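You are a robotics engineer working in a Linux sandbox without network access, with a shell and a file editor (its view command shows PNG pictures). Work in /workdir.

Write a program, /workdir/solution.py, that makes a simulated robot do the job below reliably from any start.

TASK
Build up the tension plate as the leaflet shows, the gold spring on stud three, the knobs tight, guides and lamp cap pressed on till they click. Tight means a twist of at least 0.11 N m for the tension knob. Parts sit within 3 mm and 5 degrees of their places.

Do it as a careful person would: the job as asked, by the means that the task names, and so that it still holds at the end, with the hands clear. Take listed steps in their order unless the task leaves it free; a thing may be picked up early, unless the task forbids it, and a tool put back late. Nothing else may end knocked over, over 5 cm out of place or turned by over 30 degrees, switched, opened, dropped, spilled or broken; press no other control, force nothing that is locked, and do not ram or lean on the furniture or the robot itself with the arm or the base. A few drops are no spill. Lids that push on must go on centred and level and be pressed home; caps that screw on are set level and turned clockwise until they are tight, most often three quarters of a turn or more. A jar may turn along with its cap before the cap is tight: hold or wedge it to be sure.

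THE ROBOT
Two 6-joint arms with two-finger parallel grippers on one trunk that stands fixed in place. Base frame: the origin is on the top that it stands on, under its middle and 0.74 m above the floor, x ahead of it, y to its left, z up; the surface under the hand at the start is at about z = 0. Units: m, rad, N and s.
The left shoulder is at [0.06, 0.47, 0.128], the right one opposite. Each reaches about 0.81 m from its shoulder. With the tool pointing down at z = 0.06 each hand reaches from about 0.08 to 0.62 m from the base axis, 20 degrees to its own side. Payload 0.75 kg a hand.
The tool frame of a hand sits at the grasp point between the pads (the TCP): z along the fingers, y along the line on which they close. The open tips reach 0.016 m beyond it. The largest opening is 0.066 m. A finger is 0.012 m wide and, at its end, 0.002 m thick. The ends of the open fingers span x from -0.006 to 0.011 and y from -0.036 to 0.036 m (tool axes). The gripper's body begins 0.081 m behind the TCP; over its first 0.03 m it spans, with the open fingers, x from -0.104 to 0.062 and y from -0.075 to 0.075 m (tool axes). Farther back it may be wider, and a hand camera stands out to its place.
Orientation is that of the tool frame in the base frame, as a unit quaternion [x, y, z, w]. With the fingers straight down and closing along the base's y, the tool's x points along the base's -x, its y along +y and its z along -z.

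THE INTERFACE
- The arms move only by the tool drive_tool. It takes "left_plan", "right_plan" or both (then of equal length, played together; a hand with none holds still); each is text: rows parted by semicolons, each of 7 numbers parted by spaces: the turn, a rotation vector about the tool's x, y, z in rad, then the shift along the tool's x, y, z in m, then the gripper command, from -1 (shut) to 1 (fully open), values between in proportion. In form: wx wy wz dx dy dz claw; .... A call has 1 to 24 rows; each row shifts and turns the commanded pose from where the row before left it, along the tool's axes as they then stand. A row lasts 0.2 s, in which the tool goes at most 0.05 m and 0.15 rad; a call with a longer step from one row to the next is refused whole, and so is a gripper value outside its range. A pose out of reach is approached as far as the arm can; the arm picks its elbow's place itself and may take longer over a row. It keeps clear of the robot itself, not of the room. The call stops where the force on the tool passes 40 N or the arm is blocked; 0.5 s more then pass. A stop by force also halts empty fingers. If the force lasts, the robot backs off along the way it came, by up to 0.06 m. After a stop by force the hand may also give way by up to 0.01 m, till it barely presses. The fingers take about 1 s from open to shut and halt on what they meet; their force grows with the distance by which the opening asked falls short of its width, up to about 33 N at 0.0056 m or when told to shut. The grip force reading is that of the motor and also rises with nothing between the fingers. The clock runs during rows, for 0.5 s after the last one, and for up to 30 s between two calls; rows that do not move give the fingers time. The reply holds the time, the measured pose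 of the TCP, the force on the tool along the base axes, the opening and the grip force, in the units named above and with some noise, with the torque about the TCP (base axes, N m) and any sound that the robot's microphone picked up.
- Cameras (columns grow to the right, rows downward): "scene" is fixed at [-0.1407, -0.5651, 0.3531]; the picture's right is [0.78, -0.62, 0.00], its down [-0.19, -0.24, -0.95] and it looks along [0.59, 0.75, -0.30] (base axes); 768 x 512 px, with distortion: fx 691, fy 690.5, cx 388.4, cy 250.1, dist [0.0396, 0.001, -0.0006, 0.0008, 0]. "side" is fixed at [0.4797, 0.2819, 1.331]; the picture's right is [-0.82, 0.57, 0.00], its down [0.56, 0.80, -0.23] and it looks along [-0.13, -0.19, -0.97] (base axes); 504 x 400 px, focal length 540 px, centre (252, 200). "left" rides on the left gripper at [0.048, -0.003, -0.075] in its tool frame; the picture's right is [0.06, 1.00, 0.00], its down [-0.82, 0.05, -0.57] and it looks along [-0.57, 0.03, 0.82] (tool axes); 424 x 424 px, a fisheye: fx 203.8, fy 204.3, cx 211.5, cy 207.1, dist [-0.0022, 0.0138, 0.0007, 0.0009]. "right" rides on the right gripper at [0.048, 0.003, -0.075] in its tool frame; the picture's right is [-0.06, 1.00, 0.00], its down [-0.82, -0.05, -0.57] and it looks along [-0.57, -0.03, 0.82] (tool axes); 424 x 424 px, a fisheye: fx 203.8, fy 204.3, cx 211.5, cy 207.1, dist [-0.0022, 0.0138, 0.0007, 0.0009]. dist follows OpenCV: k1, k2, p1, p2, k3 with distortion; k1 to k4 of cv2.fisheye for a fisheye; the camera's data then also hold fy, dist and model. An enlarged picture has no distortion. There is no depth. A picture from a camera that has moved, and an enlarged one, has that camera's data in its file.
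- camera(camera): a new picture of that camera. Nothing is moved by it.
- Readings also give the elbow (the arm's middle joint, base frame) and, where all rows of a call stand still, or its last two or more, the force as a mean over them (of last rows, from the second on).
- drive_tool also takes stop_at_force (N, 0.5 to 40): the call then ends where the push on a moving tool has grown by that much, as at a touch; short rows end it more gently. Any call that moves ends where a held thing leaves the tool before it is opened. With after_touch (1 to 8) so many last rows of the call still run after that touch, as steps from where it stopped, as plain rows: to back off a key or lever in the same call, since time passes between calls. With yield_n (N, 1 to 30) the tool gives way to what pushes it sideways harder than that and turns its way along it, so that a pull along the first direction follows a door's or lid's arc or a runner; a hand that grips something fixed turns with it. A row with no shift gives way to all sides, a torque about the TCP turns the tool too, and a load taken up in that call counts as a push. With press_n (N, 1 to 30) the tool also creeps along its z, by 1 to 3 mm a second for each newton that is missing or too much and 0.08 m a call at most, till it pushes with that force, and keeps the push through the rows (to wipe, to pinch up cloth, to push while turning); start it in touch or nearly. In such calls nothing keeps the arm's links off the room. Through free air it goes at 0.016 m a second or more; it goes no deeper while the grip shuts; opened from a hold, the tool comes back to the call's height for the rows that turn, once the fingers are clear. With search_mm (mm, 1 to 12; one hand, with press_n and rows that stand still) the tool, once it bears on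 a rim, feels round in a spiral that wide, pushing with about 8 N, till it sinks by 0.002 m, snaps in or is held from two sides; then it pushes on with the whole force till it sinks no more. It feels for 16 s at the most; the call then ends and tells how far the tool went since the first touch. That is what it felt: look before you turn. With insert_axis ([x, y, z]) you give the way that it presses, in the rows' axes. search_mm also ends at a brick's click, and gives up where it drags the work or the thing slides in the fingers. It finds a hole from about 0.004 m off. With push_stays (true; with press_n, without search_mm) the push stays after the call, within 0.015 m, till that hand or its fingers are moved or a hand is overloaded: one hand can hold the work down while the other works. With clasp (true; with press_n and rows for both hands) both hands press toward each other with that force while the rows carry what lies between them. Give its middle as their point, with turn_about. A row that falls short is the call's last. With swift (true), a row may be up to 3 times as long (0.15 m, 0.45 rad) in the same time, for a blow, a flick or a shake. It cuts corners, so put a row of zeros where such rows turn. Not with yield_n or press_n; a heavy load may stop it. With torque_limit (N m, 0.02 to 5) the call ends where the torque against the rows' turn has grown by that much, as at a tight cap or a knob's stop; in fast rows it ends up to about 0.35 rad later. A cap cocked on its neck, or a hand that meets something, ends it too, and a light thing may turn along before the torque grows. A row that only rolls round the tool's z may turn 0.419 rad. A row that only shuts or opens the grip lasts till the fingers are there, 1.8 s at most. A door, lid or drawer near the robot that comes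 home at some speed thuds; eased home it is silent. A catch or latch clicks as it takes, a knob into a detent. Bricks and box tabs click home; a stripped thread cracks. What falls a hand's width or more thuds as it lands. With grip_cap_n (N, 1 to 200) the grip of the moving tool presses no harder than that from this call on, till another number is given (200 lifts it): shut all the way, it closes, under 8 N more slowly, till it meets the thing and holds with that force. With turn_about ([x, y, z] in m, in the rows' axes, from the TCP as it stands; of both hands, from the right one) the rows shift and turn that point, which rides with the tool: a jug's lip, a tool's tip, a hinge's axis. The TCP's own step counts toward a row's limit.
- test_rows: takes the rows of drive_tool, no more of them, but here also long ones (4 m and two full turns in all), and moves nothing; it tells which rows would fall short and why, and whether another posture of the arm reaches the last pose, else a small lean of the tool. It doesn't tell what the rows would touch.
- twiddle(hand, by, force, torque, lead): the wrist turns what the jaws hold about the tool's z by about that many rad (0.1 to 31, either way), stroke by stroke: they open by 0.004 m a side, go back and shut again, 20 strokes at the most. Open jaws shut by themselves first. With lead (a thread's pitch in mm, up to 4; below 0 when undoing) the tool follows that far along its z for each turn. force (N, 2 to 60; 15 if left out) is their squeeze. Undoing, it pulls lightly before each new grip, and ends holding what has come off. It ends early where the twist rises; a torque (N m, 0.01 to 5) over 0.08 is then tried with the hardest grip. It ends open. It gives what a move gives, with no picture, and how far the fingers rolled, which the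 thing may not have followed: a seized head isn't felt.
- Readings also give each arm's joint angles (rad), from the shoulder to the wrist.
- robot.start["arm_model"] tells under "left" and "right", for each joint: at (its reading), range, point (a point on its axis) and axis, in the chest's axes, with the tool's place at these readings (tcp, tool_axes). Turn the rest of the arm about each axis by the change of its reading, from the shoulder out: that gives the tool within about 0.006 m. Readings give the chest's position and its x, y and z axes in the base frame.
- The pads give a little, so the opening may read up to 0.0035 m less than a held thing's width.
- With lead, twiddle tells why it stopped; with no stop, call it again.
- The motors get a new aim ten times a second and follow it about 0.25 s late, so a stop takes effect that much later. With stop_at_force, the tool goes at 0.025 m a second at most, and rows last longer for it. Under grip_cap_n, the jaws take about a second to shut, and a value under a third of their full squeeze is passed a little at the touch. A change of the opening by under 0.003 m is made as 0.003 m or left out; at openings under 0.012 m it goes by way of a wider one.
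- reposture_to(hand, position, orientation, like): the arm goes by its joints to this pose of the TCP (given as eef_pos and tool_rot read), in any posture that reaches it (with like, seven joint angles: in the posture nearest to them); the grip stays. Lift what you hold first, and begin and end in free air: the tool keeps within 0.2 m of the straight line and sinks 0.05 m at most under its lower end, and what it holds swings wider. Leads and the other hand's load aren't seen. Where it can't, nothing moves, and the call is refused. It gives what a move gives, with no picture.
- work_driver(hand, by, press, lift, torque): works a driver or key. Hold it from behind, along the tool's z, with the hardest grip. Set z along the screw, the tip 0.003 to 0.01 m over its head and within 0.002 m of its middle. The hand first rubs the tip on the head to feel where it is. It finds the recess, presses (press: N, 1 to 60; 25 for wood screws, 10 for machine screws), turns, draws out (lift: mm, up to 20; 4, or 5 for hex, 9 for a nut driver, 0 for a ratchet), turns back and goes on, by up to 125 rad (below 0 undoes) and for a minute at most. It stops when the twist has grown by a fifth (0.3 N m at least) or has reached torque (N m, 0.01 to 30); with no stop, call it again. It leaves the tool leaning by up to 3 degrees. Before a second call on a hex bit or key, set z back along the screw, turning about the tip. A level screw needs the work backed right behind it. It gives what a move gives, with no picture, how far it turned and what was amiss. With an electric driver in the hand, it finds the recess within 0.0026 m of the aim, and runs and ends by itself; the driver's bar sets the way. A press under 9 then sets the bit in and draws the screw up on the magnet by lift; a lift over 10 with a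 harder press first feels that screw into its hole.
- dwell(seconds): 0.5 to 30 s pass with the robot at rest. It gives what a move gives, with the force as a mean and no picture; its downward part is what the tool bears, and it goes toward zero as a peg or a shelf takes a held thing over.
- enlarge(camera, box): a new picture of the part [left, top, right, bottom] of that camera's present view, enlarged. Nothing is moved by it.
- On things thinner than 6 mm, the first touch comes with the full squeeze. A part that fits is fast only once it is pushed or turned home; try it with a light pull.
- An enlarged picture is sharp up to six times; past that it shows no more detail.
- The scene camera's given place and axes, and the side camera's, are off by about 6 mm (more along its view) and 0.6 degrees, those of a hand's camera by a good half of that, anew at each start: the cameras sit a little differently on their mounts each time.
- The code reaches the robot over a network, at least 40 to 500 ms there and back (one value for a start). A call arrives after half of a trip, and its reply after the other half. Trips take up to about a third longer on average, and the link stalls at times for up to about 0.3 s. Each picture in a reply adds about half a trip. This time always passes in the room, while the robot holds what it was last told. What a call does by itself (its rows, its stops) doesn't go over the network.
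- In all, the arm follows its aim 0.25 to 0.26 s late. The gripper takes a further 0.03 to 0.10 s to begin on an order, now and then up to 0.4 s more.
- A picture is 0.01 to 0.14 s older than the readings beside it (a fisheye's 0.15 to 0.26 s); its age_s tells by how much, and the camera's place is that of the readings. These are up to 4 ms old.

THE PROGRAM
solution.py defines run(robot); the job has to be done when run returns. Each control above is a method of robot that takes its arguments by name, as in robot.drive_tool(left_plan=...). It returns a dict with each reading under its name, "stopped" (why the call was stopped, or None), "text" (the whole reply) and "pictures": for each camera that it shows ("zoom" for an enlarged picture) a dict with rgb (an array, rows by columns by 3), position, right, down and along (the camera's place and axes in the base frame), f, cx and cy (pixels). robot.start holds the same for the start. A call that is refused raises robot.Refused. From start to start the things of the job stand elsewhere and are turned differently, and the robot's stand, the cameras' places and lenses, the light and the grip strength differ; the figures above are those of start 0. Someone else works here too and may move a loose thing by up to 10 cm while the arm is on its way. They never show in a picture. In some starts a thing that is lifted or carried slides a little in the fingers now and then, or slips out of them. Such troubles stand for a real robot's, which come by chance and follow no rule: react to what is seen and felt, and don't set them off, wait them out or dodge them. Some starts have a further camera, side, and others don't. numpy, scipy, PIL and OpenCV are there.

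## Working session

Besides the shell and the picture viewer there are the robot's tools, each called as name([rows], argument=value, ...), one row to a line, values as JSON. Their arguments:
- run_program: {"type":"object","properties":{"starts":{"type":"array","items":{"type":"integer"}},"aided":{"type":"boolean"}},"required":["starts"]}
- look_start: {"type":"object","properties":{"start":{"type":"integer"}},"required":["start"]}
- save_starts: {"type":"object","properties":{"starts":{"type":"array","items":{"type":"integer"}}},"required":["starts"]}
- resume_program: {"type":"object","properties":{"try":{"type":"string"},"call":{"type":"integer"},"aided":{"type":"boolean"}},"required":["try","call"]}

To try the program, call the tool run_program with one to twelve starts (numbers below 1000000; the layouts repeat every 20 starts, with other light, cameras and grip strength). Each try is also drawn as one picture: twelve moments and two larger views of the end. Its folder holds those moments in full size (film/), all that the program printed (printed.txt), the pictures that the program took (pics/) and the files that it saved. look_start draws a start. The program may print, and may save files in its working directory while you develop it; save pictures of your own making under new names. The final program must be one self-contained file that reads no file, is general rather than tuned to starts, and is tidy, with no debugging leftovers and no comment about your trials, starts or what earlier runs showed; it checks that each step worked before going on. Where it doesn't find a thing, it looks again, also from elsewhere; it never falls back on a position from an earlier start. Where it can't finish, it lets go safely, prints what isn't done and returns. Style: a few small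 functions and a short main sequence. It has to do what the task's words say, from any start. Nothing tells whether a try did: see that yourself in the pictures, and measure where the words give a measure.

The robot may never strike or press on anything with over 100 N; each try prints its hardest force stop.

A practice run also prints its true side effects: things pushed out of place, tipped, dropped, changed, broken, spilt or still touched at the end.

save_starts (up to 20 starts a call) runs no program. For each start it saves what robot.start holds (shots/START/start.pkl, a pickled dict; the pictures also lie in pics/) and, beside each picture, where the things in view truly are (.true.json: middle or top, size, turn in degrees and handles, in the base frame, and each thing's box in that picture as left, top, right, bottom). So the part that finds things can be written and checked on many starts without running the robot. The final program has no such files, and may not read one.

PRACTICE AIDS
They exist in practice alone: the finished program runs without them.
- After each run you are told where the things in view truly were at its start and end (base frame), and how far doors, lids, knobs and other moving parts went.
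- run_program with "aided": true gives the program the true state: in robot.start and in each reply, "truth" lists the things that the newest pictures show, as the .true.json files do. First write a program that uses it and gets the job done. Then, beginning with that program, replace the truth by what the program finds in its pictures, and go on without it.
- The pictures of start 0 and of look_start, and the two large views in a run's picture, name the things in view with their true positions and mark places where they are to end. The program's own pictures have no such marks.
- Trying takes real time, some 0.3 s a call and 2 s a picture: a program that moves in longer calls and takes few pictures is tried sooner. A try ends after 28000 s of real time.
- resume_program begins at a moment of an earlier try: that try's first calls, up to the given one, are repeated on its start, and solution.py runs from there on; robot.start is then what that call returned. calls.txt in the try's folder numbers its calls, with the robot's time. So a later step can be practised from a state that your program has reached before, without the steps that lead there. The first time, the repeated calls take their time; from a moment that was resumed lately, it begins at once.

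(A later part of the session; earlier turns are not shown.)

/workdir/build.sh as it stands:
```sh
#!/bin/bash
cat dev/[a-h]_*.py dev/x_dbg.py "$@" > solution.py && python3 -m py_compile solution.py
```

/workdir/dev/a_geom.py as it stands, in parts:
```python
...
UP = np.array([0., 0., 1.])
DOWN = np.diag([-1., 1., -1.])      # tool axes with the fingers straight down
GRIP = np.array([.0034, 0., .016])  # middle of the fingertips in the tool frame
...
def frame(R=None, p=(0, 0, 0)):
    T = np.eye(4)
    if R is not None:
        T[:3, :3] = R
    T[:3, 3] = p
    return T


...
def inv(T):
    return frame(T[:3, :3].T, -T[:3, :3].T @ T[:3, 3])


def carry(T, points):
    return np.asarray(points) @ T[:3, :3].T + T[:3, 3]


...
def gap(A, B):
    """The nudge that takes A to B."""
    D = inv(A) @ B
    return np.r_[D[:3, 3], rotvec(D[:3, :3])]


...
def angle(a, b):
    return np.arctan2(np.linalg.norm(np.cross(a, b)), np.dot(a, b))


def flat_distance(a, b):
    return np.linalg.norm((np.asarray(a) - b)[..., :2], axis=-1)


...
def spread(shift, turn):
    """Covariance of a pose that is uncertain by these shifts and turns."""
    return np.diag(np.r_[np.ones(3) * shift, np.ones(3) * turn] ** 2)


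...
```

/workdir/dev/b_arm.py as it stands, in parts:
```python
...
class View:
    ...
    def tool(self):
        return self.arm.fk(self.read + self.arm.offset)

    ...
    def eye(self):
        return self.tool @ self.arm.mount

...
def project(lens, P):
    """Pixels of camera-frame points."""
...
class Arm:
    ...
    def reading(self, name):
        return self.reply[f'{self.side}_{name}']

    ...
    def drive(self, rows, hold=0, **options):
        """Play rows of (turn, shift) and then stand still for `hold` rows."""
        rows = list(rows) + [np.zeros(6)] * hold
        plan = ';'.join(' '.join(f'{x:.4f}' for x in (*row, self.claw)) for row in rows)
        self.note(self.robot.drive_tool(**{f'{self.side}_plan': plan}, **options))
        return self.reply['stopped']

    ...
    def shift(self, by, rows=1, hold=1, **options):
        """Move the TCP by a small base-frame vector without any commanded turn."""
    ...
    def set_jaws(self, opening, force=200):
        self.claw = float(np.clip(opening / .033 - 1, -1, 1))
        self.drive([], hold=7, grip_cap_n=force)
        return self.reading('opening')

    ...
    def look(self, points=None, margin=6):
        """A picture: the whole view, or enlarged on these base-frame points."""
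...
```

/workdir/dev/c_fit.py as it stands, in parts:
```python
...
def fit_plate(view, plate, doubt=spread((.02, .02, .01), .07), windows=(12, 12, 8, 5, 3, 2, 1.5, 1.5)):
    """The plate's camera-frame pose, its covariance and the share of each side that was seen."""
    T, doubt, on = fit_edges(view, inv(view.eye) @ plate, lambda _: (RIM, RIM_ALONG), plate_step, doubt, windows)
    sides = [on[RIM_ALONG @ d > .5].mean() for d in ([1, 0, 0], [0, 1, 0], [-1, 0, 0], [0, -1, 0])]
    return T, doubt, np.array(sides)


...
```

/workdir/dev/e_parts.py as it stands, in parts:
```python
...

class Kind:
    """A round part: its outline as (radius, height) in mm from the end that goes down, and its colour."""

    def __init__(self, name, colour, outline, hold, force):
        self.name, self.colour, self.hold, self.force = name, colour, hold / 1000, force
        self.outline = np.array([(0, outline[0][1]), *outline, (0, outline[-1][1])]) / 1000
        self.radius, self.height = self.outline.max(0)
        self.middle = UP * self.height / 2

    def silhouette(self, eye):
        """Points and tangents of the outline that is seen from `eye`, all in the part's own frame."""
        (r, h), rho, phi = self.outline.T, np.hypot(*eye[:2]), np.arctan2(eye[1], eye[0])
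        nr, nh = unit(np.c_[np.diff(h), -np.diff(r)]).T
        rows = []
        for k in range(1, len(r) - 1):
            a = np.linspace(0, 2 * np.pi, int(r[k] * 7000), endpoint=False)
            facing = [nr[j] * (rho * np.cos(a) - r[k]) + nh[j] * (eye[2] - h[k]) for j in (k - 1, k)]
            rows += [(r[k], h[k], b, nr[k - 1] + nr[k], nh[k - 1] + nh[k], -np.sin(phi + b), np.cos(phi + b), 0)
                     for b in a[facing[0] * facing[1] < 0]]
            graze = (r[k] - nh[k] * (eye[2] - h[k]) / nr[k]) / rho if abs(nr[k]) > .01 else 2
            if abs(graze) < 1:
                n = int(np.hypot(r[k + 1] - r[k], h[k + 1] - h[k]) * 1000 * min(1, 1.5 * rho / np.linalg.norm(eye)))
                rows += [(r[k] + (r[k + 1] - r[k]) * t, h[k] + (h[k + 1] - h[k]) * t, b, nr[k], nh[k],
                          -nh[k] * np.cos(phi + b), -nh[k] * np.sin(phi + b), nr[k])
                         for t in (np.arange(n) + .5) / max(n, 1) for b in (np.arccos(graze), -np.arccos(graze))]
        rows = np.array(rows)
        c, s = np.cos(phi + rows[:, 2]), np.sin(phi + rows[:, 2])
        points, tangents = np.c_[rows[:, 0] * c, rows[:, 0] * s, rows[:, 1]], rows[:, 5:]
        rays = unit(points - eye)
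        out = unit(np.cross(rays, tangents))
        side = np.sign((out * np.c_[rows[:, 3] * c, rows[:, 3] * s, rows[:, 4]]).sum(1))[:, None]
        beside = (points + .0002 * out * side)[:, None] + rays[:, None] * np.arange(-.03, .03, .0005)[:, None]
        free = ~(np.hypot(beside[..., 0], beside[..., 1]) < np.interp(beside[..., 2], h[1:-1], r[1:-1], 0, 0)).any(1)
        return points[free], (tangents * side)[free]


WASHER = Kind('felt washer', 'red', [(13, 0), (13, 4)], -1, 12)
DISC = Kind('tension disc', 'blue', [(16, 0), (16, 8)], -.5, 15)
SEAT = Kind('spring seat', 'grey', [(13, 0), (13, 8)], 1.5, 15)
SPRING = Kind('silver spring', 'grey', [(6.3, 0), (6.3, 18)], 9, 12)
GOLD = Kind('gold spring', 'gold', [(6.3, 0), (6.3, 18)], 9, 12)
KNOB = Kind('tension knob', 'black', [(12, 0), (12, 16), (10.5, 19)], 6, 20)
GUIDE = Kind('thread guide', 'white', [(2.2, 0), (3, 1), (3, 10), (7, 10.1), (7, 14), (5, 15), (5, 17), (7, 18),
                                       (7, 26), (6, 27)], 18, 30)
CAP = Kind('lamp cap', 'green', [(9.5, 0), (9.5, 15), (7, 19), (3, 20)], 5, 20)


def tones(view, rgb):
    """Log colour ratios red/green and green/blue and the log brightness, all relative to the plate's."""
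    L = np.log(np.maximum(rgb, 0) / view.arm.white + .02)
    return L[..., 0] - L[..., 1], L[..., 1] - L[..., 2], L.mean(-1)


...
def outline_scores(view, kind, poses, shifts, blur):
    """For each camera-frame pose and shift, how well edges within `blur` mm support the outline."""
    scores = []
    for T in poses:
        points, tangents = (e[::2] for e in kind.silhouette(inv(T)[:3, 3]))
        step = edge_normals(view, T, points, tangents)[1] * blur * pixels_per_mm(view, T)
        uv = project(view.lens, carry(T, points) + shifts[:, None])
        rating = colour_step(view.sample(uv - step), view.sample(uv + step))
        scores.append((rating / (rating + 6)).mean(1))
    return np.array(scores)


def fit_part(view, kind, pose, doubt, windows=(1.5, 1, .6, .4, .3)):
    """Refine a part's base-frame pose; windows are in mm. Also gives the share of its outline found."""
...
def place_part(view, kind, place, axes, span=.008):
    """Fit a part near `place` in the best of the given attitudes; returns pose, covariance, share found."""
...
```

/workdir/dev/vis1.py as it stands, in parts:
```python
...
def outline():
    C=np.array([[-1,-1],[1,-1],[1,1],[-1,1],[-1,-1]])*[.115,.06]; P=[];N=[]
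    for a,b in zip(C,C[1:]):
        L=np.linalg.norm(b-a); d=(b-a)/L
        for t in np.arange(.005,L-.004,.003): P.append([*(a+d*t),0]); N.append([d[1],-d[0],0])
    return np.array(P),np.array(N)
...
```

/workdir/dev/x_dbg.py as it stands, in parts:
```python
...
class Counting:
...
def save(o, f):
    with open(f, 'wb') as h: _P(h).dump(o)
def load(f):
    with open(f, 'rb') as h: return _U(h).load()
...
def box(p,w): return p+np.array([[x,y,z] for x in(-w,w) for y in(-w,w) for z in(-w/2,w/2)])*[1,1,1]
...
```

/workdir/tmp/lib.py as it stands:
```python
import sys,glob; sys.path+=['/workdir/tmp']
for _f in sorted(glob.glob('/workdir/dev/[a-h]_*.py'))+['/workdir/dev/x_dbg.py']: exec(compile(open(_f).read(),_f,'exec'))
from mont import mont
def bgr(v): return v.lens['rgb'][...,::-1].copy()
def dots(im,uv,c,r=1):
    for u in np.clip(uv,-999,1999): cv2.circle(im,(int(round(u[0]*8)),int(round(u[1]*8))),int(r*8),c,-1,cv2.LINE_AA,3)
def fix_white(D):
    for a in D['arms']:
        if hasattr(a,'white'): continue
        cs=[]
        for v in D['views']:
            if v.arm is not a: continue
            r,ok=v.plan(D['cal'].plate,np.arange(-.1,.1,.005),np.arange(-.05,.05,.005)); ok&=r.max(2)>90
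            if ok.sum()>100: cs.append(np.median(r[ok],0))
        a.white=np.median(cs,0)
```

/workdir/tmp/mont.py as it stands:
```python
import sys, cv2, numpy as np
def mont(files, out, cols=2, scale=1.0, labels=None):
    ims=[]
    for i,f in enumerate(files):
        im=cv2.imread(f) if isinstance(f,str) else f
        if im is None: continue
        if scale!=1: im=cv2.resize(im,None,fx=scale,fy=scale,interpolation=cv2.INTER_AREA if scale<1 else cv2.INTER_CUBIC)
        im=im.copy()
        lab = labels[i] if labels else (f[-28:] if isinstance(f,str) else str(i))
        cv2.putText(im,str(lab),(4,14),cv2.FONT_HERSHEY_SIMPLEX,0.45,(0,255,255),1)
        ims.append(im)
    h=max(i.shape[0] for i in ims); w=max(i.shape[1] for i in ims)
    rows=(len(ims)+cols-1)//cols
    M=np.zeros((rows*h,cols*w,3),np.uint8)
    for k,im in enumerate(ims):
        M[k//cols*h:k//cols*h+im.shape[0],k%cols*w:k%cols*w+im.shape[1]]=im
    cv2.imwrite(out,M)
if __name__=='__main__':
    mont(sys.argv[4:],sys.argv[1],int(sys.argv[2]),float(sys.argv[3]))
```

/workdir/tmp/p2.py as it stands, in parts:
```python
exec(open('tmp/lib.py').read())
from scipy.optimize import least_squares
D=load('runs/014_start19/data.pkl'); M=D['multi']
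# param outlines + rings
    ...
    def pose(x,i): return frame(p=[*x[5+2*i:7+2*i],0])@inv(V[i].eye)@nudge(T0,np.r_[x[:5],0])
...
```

View /workdir/tmp/a.png

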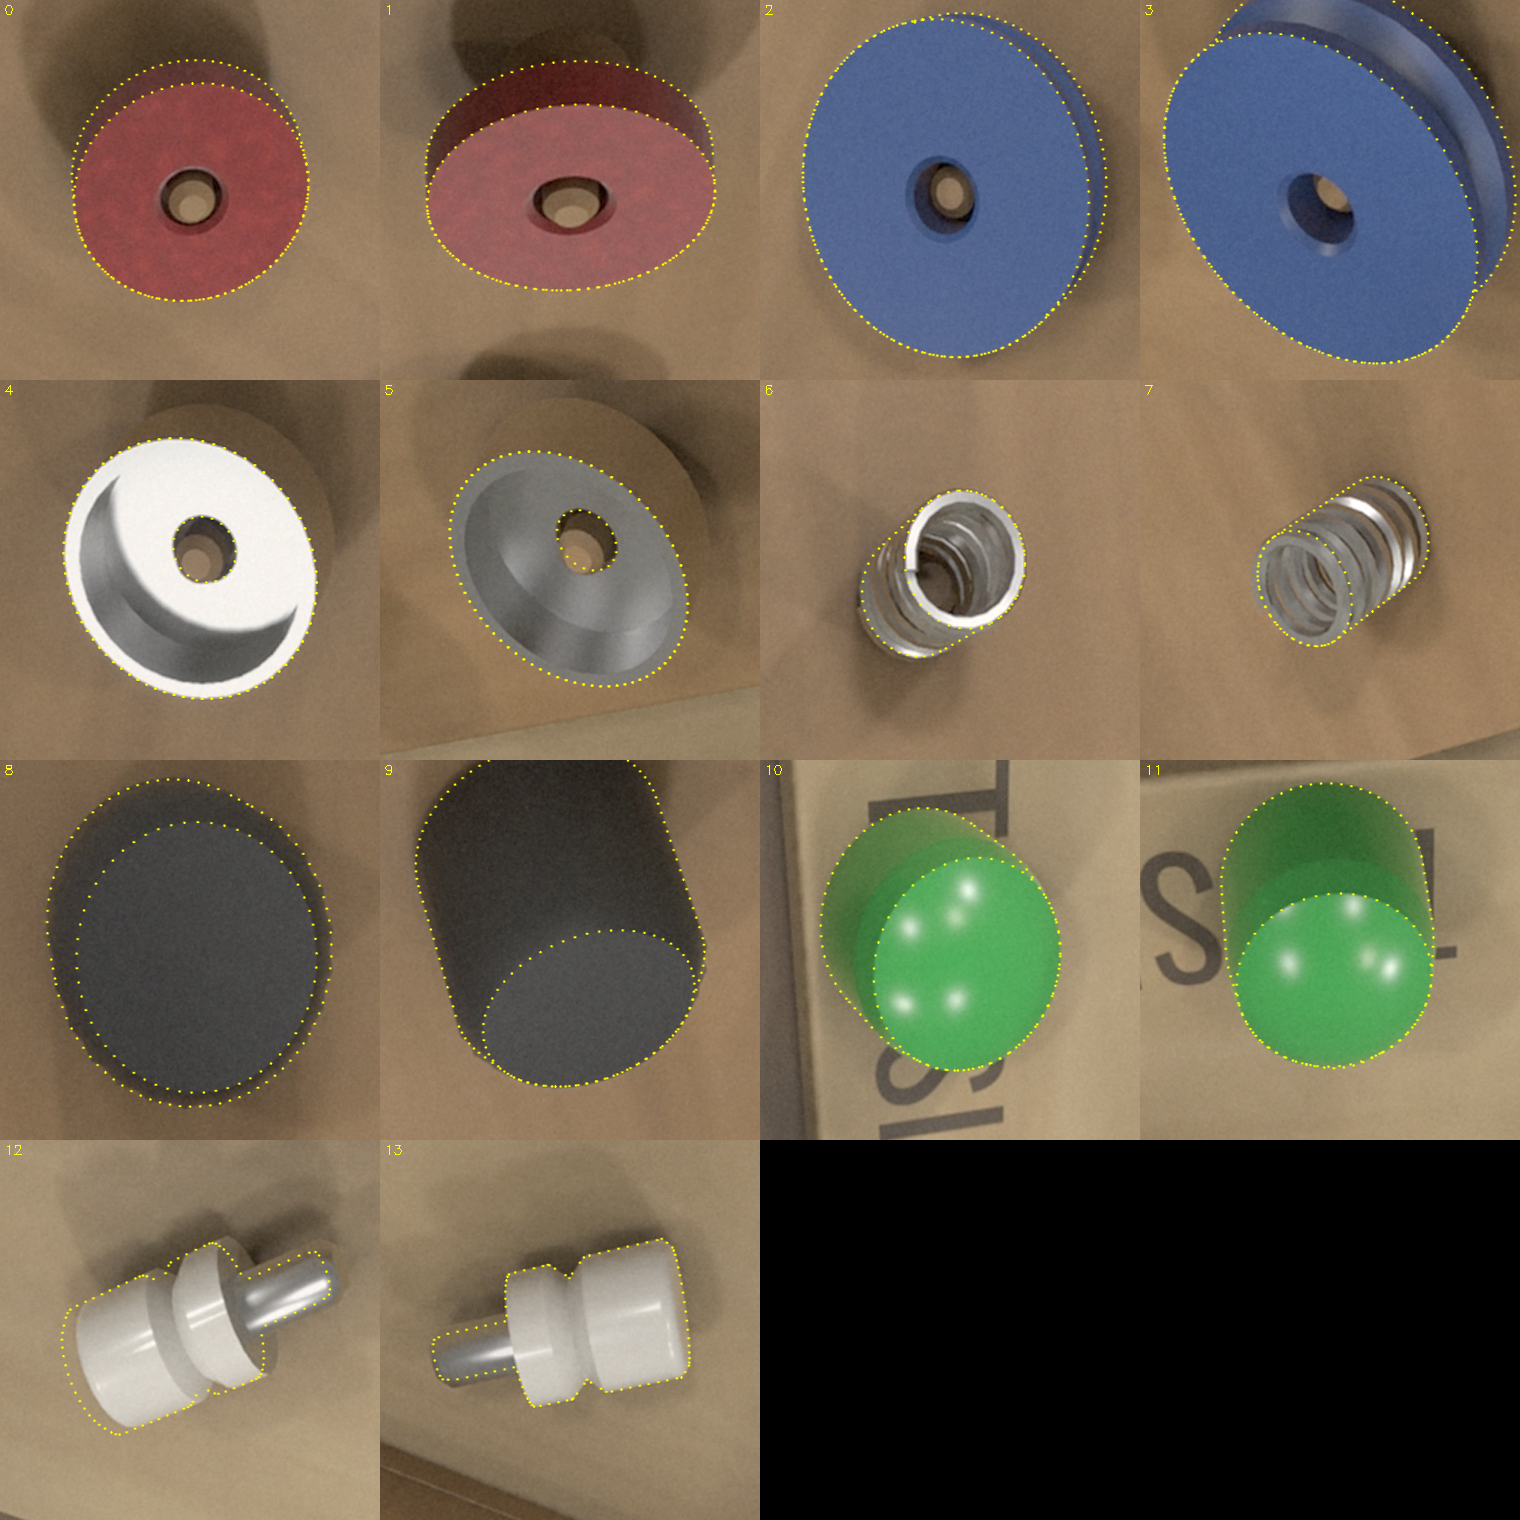

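```bash
cd /workdir && python3 - <<'EOF'
s=open('dev/e_parts.py').read()
a=s.index('class Kind:'); b=s.index('    def silhouette')
s=s[:a]+'''class Kind:
    """A round part. Outline and rings (circles on its top) are (radius, height) in mm from the end that goes down;
    hold is the height at which the fingertips take it."""

    def __init__(self, name, outline, rings, hold):
        self.name, self.rings, self.hold = name, np.array(rings) / 1000, hold / 1000
        self.outline = np.array([(0, outline[0][1]), *outline, (0, outline[-1][1])]) / 1000
        self.radius, self.height = self.outline.max(0)
        self.middle = UP * self.height / 2

    def edges(self, eye):
        """Points and tangents of the edges that are seen from `eye`, all in the part's own frame."""
        points, tangents = self.silhouette(eye)
        for r, h in self.rings:
            if angle(eye - UP * h, UP) < 1:
                a = np.linspace(0, 2 * np.pi, int(r * 5000) + 12, endpoint=False)
                points = np.vstack([points, np.c_[r * np.cos(a), r * np.sin(a), h + 0 * a]])
                tangents = np.vstack([tangents, np.c_[-np.sin(a), np.cos(a), 0 * a]])
        return points, tangents

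'''+s[b:]
s=s.replace('''        """Points and tangents of the outline that is seen from `eye`, all in the part's own frame."""
        (r, h)''','''        (r, h)''')
a=s.index("WASHER = Kind"); b=s.index('def tones')
s=s[:a]+'''WASHER = Kind('felt washer', [(13, 0), (13, 4)], [(13, 4)], -.5)
DISC = Kind('tension disc', [(16, 0), (16, .6), (13, 4), (16, 7.4), (16, 8)], [(16, 8)], 0)
SEAT = Kind('spring seat', [(13, 0), (13, 8)], [(13, 8), (3.3, 2.1)], 1.5)
SPRING = Kind('silver spring', [(5.95, .7), (5.95, 17.3)], [(5.95, 17.3)], 9)
GOLD = Kind('gold spring', [(5.95, .7), (5.95, 17.3)], [(5.95, 17.3)], 9)
KNOB = Kind('tension knob', [(12, 0), (12, 15.5), (10.1, 18.5)], [(10.1, 18.5)], 6)
GUIDE = Kind('thread guide', [(2, 0), (2.7, 1), (2.7, 10), (6.5, 10.01), (6.5, 14), (4.9, 16), (6.5, 18), (6.5, 26.1),
                              (5.7, 26.9)], [], 19)
CAP = Kind('lamp cap', [(9.5, 0), (9.5, 9), (8.75, 13.8), (6.1, 17.1), (3.1, 19.2)], [(8.75, 13.8)], 4)


'''+s[b:]
s=s.replace('kind.silhouette(','kind.edges(')
open('dev/e_parts.py','w').write(s)
EOF
cat > tmp/p3.py <<'EOF'
exec(open('tmp/lib.py').read())
D=load('runs/014_start19/data.pkl')
KN={k.name:k for k in (WASHER,DISC,SEAT,SPRING,GOLD,KNOB,GUIDE,CAP)}
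H={'felt washer':14.2,'tension disc':14.5,'spring seat':15.8,'silver spring':22,'tension knob':17,'lamp cap':20.9}
ims=[]
for n,tag,v in D['hand']:
    if tag not in('shut','up','over','gate'): continue
    K=KN[n]; T0=v.tool@frame(DOWN,[.0034,0,H[n]/1000])
    T,C,sh=place_part(v,K,carry(T0,K.middle),[T0[:3,2]],.004)
    T,C,sh=fit_part(v,K,T,spread(.003,(.05,.05,1e-4)),(.6,.4,.3,.3))
    h=inv(v.tool)@T; print(n,tag,h[:3,3]*1e3,np.degrees(h[:2,2]),'sd',np.sqrt(np.diag(C))[:5]*1e3,round(sh,2))
    Tc=inv(v.eye)@T; im=bgr(v); im=(255*(im/255.)**.6).astype(np.uint8); dots(im,project(v.lens,carry(Tc,K.edges(inv(Tc)[:3,3])[0])),(0,255,255),.7)
    if tag in('shut','gate'): ims.append(im)
mont(ims,'tmp/a.png',4,.85)
EOF
python3 tmp/p3.py; ls runs/014_start19/*.pkl; grep -n twiddle runs/014_start19/calls.txt | cut -c1-200; python3 -c "
exec(open('tmp/lib.py').read())
D=load('runs/014_start19/data.pkl'); print(D['arms'][0].limits, D['arms'][0].offset, D['arms'][0].points,D['arms'][0].axes)"
```

```text
felt washer shut [ 3.14  0.33 13.56] [-0.5   0.11] sd [0.2  0.02 0.47 5.9  5.62] 0.66
felt washer up [ 2.99  0.35 13.84] [0.04 0.01] sd [0.2  0.02 0.47 5.68 5.12] 0.73
felt washer over [ 2.84  0.4  14.25] [-0.16 -0.07] sd [0.03 0.2  0.47 5.17 5.19] 0.71
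felt washer gate [ 2.8   0.38 14.53] [-0.52  0.03] sd [0.03 0.2  0.47 5.28 5.18] 0.69
tension disc shut [ 4.03  0.38 13.98] [ 0.09 -0.4 ] sd [0.15 0.02 0.35 3.58 3.13] 0.63
tension disc up [ 4.03  0.34 13.94] [ 0.21 -0.04] sd [0.14 0.02 0.35 3.81 3.04] 0.68
tension disc over [ 4.11  0.3  13.87] [-0.45  0.01] sd [0.03 0.15 0.35 3.1  3.67] 0.68
tension disc gate [ 4.15  0.26 14.  ] [-0.92 -0.  ] sd [0.03 0.15 0.35 3.32 3.9 ] 0.61
spring seat shut [ 4.97  0.37 15.2 ] [ 0.27 -0.19] sd [0.09 0.03 0.19 4.71 3.92] 0.71
spring seat up [ 5.08  0.38 14.95] [ 0.21 -0.22] sd [0.14 0.03 0.34 4.88 3.83] 0.65
spring seat over [ 4.95  0.3  15.28] [-0.06 -0.12] sd [0.03 0.08 0.19 3.53 4.72] 0.75
spring seat gate [ 5.17  0.28 14.95] [-0.55 -0.3 ] sd [0.03 0.1  0.25 3.67 4.88] 0.69
silver spring shut [-0.79  0.44 31.43] [-0.61 -1.14] sd [0.38 0.05 0.89 3.91 5.6 ] 0.35
silver spring up [-0.73  0.41 31.12] [-0.2  -0.44] sd [0.38 0.05 0.89 4.41 5.37] 0.35
silver spring over [ 3.94  0.42 23.44] [-0.25 -0.5 ] sd [0.06 0.32 0.79 4.45 3.43] 0.56
silver spring gate [ 2.61  0.48 28.28] [-0.85 -0.86] sd [0.09 0.34 0.86 5.14 5.49] 0.31
tension knob shut [ 5.46  0.32 16.85] [0.06 0.46] sd [0.17 0.04 0.41 2.52 2.57] 0.5
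tension knob up [ 5.24  0.44 17.24] [ 0.01 -0.27] sd [0.17 0.03 0.41 2.55 2.67] 0.6
tension knob over [ 5.63  0.36 16.51] [0.01 0.02] sd [0.04 0.16 0.4  2.42 1.95] 0.63
tension knob gate [ 5.55  0.38 16.86] [-0.05 -0.22] sd [0.04 0.17 0.41 2.76 2.41] 0.54
lamp cap shut [ 3.59  0.35 20.51] [0.36 0.16] sd [0.23 0.05 0.57 4.14 3.65] 0.59
lamp cap up [ 3.47  0.34 20.73] [0.43 0.28] sd [0.23 0.03 0.57 3.44 3.48] 0.76
lamp cap over [ 3.61  0.34 20.56] [ 0.19 -0.  ] sd [0.05 0.24 0.58 3.44 3.49] 0.72
lamp cap gate [ 3.52  0.39 20.84] [ 0.04 -0.23] sd [0.05 0.23 0.58 3.83 4.01] 0.56
runs/014_start19/data.pkl
runs/014_start19/log.pkl
runs/014_start19/state267.pkl
350:350 837.9 s twiddle
352:352 887.2 s twiddle
354:354 928.1 s twiddle
[[-3.05  3.05]
 [-1.82  1.22]
 [ 0.03  3.11]
 [-3.05  3.05]
 [-1.83  2.2 ]
 [-3.05  3.05]] [-0.01 -0.   -0.    0.05 -0.04  0.04] [[0.06 0.47 0.08]
 [0.06 0.47 0.13]
 [0.15 0.39 0.41]
 [0.3  0.26 0.42]
 [0.37 0.19 0.42]
 [0.37 0.2  0.32]] [[ 0.    0.   -1.  ]
 [ 0.66  0.75  0.  ]
 [ 0.66  0.75  0.  ]
 [-0.75  0.66 -0.04]
 [ 0.66  0.75 -0.  ]
 [ 0.02 -0.01  1.  ]]
```

View /workdir/tmp/a.png

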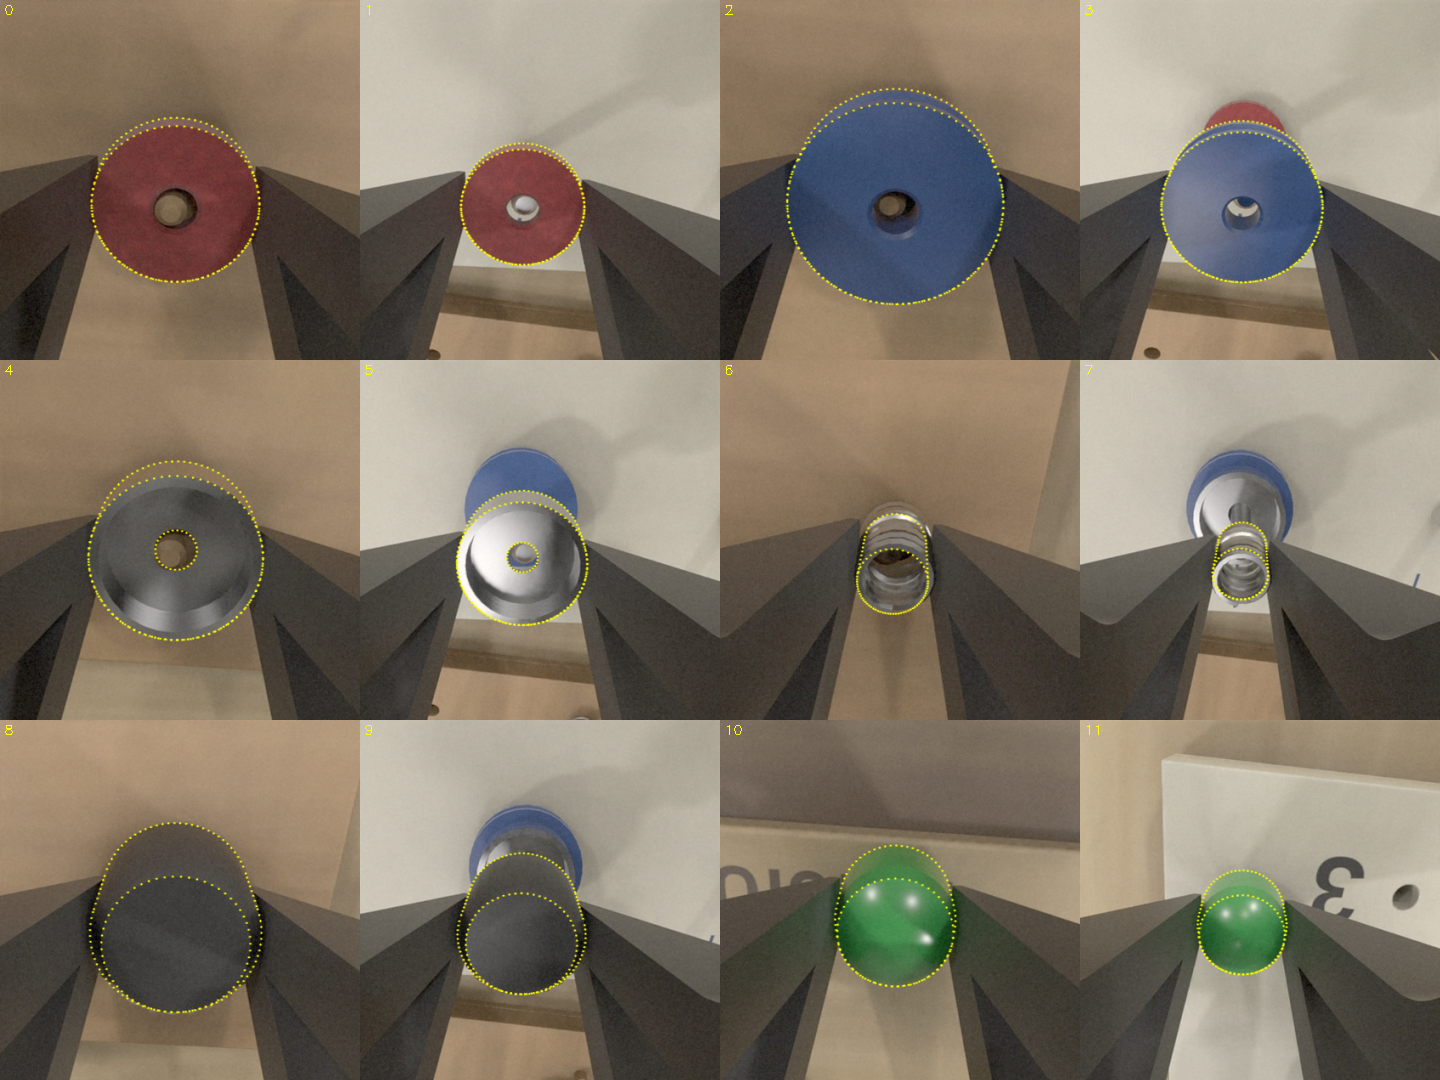

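```bash
cd /workdir && cat > dev/exp6.py <<'EOF'
def lower(arm,point,goal,heights,gain=.7,**kw):
    out=[]
    for h in heights:
        miss=goal+UP*h/1000-carry(arm.pose,point); miss[2]=min(miss[2],0)
        if h==0 and miss[2]>-.0004: break
        st=arm.shift(miss*[gain,gain,1],rows=2,**kw); out.append((carry(arm.pose,point)-goal)*1e3)
        if st: print('stopped',st); break
    print('   lower',' '.join(f'({x:.1f} {y:.1f} {z:.1f})' for x,y,z in out))
def roll(a,by,step=.4,sink=0,hold=2,**kw):
    n=int(abs(by)/step)+1
    return a.drive([np.r_[0,0,by/n,0,0,sink/n]]*n,hold,**kw)
def knob(a,p,tag):
    v=a.look(box(p,.022)); T,C,sh=place_part(v,KNOB,p,[UP],.005); T,C,sh=fit_part(v,KNOB,T,spread(.003,(.03,.03,1e-4)),(.6,.4,.3,.3))
    print(tag,'knob foot',T[:3,3]*1e3,'tilt',np.degrees(T[:2,2]),round(sh,2),'in hand',(inv(a.pose)@T)[:3,3]*1e3,[ (t['centre'],t['yaw']) for t in a.robot.log[-1][3].get('truth',[]) if 'knob' in t['name'] or 'plate' in t['name']])
    return T
def mom(a,tag): print('  ',tag,'q6 %.2f'%a.read[5],'tcp',a.pose[:3,3]*1e3,'M',a.reading('moment'),'F',a.reading('ft_force'),a.reading('opening'),(a.reply['stopped'] or '')[:90],[l for l in a.reply['text'].split('\n') if not l.startswith(('left','right','chest','t:','stopped','truth'))])
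def run(robot):
    robot=Counting(robot); D=load('/workdir/runs/014_start19/state267.pkl')
    for a in D['arms']: a.robot=robot
    a=D['arms'][0]; plate=D['cal'].plate
    T=knob(a,carry(a.pose,[.005,0,.008]),'start'); mom(a,'start')
    a.set_jaws(.036); mom(a,'open')
    T=knob(a,carry(T,KNOB.middle),'free'); a.shift(UP*.025,rows=3)
    for k in range(9):
        yaw0=np.arctan2(*a.pose[1::-1,0])
        roll(a,a.read[5]-2.8)
        goal=T[:3,3]+UP*.006
        if k==0 or flat_distance(carry(a.pose,[0,0,.016]),goal)>.0012 or abs(carry(a.pose,GRIP)[2]-goal[2])>.003:
            if k: a.shift(UP*.015,rows=2)
            lower(a,np.array([0,0,.016]),goal,[12,8,5,3,1,0,0])
        a.set_jaws(0,12); mom(a,'shut')
        for j in range(4):
            st=roll(a,1.35,.3,.0002,torque_limit=.12); mom(a,'rolled')
            if st: break
        if st:
            save(D,f'state{robot.n}.pkl')
            for lim in (.12,.12):
                st=roll(a,.6,.05,torque_limit=lim); mom(a,'more')
        a.set_jaws(.036); mom(a,'open')
        T=knob(a,carry(T,KNOB.middle),f'stroke {k}')
        if st: break
    a.shift(UP*.03,rows=3); v=a.look(); T,Cv,sides=fit_plate(v,plate); print('plate moved',gap(plate,v.eye@T)*1e3)
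    pickle.dump(robot.log,open('log.pkl','wb'))
EOF
./build.sh dev/exp6.py
```

```text
(no output)
```

resume_program(try="014_start19", call=349, aided=true)

```text
start 19: the program ran to its end; ended at 1023 s after 123 calls; force stops 0; side effects: none; picture: runs/015_start19/film.png
truly, at the start (base frame, m): tension plate middle [0.367, 0.161, 0.039], turned -174.0 degrees; felt washer middle [0.289, 0.509, 0.027], turned 0.0 degrees; tension disc middle [0.359, 0.508, 0.029], turned 0.0 degrees; spring seat middle [0.429, 0.508, 0.029], turned 0.0 degrees; spring middle [0.358, -0.086, 0.03], turned 0.0 degrees; felt washer middle [0.289, 0.447, 0.027], turned 0.0 degrees; tension disc middle [0.359, 0.446, 0.029], turned 0.0 degrees; spring seat middle [0.429, 0.446, 0.029], turned 0.0 degrees; spring middle [0.358, 0.038, 0.03], turned 0.0 degrees; felt washer middle [0.289, 0.385, 0.027], turned 0.0 degrees; tension disc middle [0.359, 0.384, 0.029], turned 0.0 degrees; spring seat middle [0.429, 0.384, 0.029], turned 0.0 degrees; spring middle [0.358, -0.024, 0.03], turned 0.0 degrees; tension knob middle [0.428, 0.038, 0.031], turned 0.0 degrees; thread guide middle [0.515, 0.219, 0.013], turned 44.0 degrees; tension knob middle [0.428, -0.024, 0.031], turned 0.0 degrees
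truly, at the end (base frame, m): tension plate middle [0.366, 0.162, 0.039], turned -174.0 degrees; felt washer middle [0.277, 0.513, 0.027], turned -1.0 degrees; tension disc middle [0.348, 0.512, 0.029], turned -1.0 degrees; spring seat middle [0.418, 0.512, 0.029], turned -1.0 degrees; spring middle [0.357, -0.082, 0.03], turned 0.0 degrees; felt washer middle [0.314, 0.138, 0.032], turned -82.0 degrees; tension disc middle [0.314, 0.138, 0.038], turned -70.0 degrees; spring seat middle [0.314, 0.138, 0.046], turned -71.0 degrees; spring middle [0.313, 0.139, 0.053], turned -83.0 degrees; felt washer middle [0.277, 0.389, 0.027], turned 0.0 degrees; tension disc middle [0.347, 0.389, 0.029], turned 0.0 degrees; spring seat middle [0.416, 0.388, 0.029], turned 0.0 degrees; spring middle [0.357, -0.02, 0.03], turned 0.0 degrees; tension knob middle [0.314, 0.138, 0.071], turned -96.0 degrees; thread guide middle [0.514, 0.22, 0.013], turned 133.0 degrees; tension knob middle [0.427, -0.02, 0.031], turned 0.0 degrees
37.43  83.34] M [-0.04, 0.05, 0.04] F [1.1, 0.5, 2.8] 0.0234  []
   rolled q6 -1.24 tcp [322.27 137.42  83.14] M [0.01, 0.02, 0.04] F [0.7, 0.3, 0.0] 0.0234  []
   rolled q6 -2.59 tcp [322.37 137.23  82.95] M [-0.15, -0.01, 0.05] F [1.8, -1.4, 0.2] 0.0234  []
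   open q6 -2.58 tcp [320.92 137.5   82.9 ] M [-0.02, 0.0, 0.0] F [-0.7, 0.6, 1.1] 0.0363  []
stroke 5 knob foot [321.91 136.54  63.18] tilt [-0.13  0.13] 0.51 in hand [ 0.56  0.55 19.76] [([0.366, 0.162, 0.039], -174.0), ([0.314, 0.138, 0.072], -140.0), ([0.427, -0.02, 0.031], 0.0)]
   lower (-1.1 0.2 7.3) (-1.0 0.0 7.6) (-0.2 -1.0 7.8) (1.6 -3.6 8.2) (0.3 -1.9 1.6) (0.3 -1.3 0.2)
   shut q6 2.79 tcp [322.48 136.93  82.96] M [-0.01, -0.07, 0.04] F [1.1, -0.8, 1.0] 0.0224  []
   rolled q6 1.44 tcp [322.21 136.93  82.79] M [-0.03, 0.02, 0.02] F [0.8, -1.1, 0.3] 0.0224  []
   rolled q6 0.09 tcp [322.22 137.22  82.67] M [-0.01, -0.11, 0.05] F [-0.1, 0.5, 0.3] 0.0224  []
   rolled q6 -1.26 tcp [322.53 137.31  82.47] M [0.04, 0.09, 0.04] F [0.8, -0.6, 3.1] 0.0224  []
   rolled q6 -2.61 tcp [322.52 136.92  82.28] M [-0.09, 0.01, 0.17] F [-0.1, -1.0, 1.5] 0.0224  []
   open q6 -2.61 tcp [322.52 137.02  81.98] M [0.0, 0.04, 0.02] F [1.2, 0.3, 0.5] 0.0356  []
stroke 6 knob foot [321.59 136.4   62.02] tilt [-0.27  0.13] 0.56 in hand [-1.4   0.75 19.93] [([0.366, 0.162, 0.039], -174.0), ([0.314, 0.138, 0.071], -91.0), ([0.427, -0.02, 0.031], 0.0)]
   lower (0.8 1.8 6.3) (0.4 1.4 6.8) (0.3 0.3 7.4) (1.5 -2.2 7.6) (2.3 -3.6 4.4) (0.2 -1.0 -1.9)
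   shut q6 2.81 tcp [322.57 136.73  81.83] M [0.02, -0.05, -0.04] F [1.5, 0.7, 3.2] 0.0234  []
   rolled q6 2.30 tcp [322.2  136.44  81.38] M [-0.01, 0.09, -0.06] F [0.6, -1.7, 1.0] 0.0228 stopped in row 3 (left hand): the torque grew by the amount asked; the commanded pose is n []
   more q6 2.28 tcp [322.1  136.34  81.38] M [0.02, 0.11, -0.04] F [-0.4, 1.0, 2.7] 0.0228 stopped in row 3 (left hand): the torque grew by the amount asked; the commanded pose is n []
   more q6 2.27 tcp [322.1  136.14  81.39] M [0.07, 0.18, -0.07] F [1.0, -1.2, 2.2] 0.0228 stopped in row 3 (left hand): the torque grew by the amount asked; the commanded pose is n []
   open q6 2.27 tcp [321.87 136.83  81.34] M [-0.04, -0.01, 0.02] F [0.3, 0.4, 0.6] 0.0356  []
stroke 7 knob foot [322.06 137.36  61.94] tilt [-0.07 -0.05] 0.62 in hand [-0.74  0.63 19.38] [([0.366, 0.162, 0.039], -174.0), ([0.314, 0.138, 0.071], -96.0), ([0.427, -0.02, 0.031], 0.0)]
plate moved [ 0.5  -0.51 -0.59  1.95  4.18 -2.24]
```

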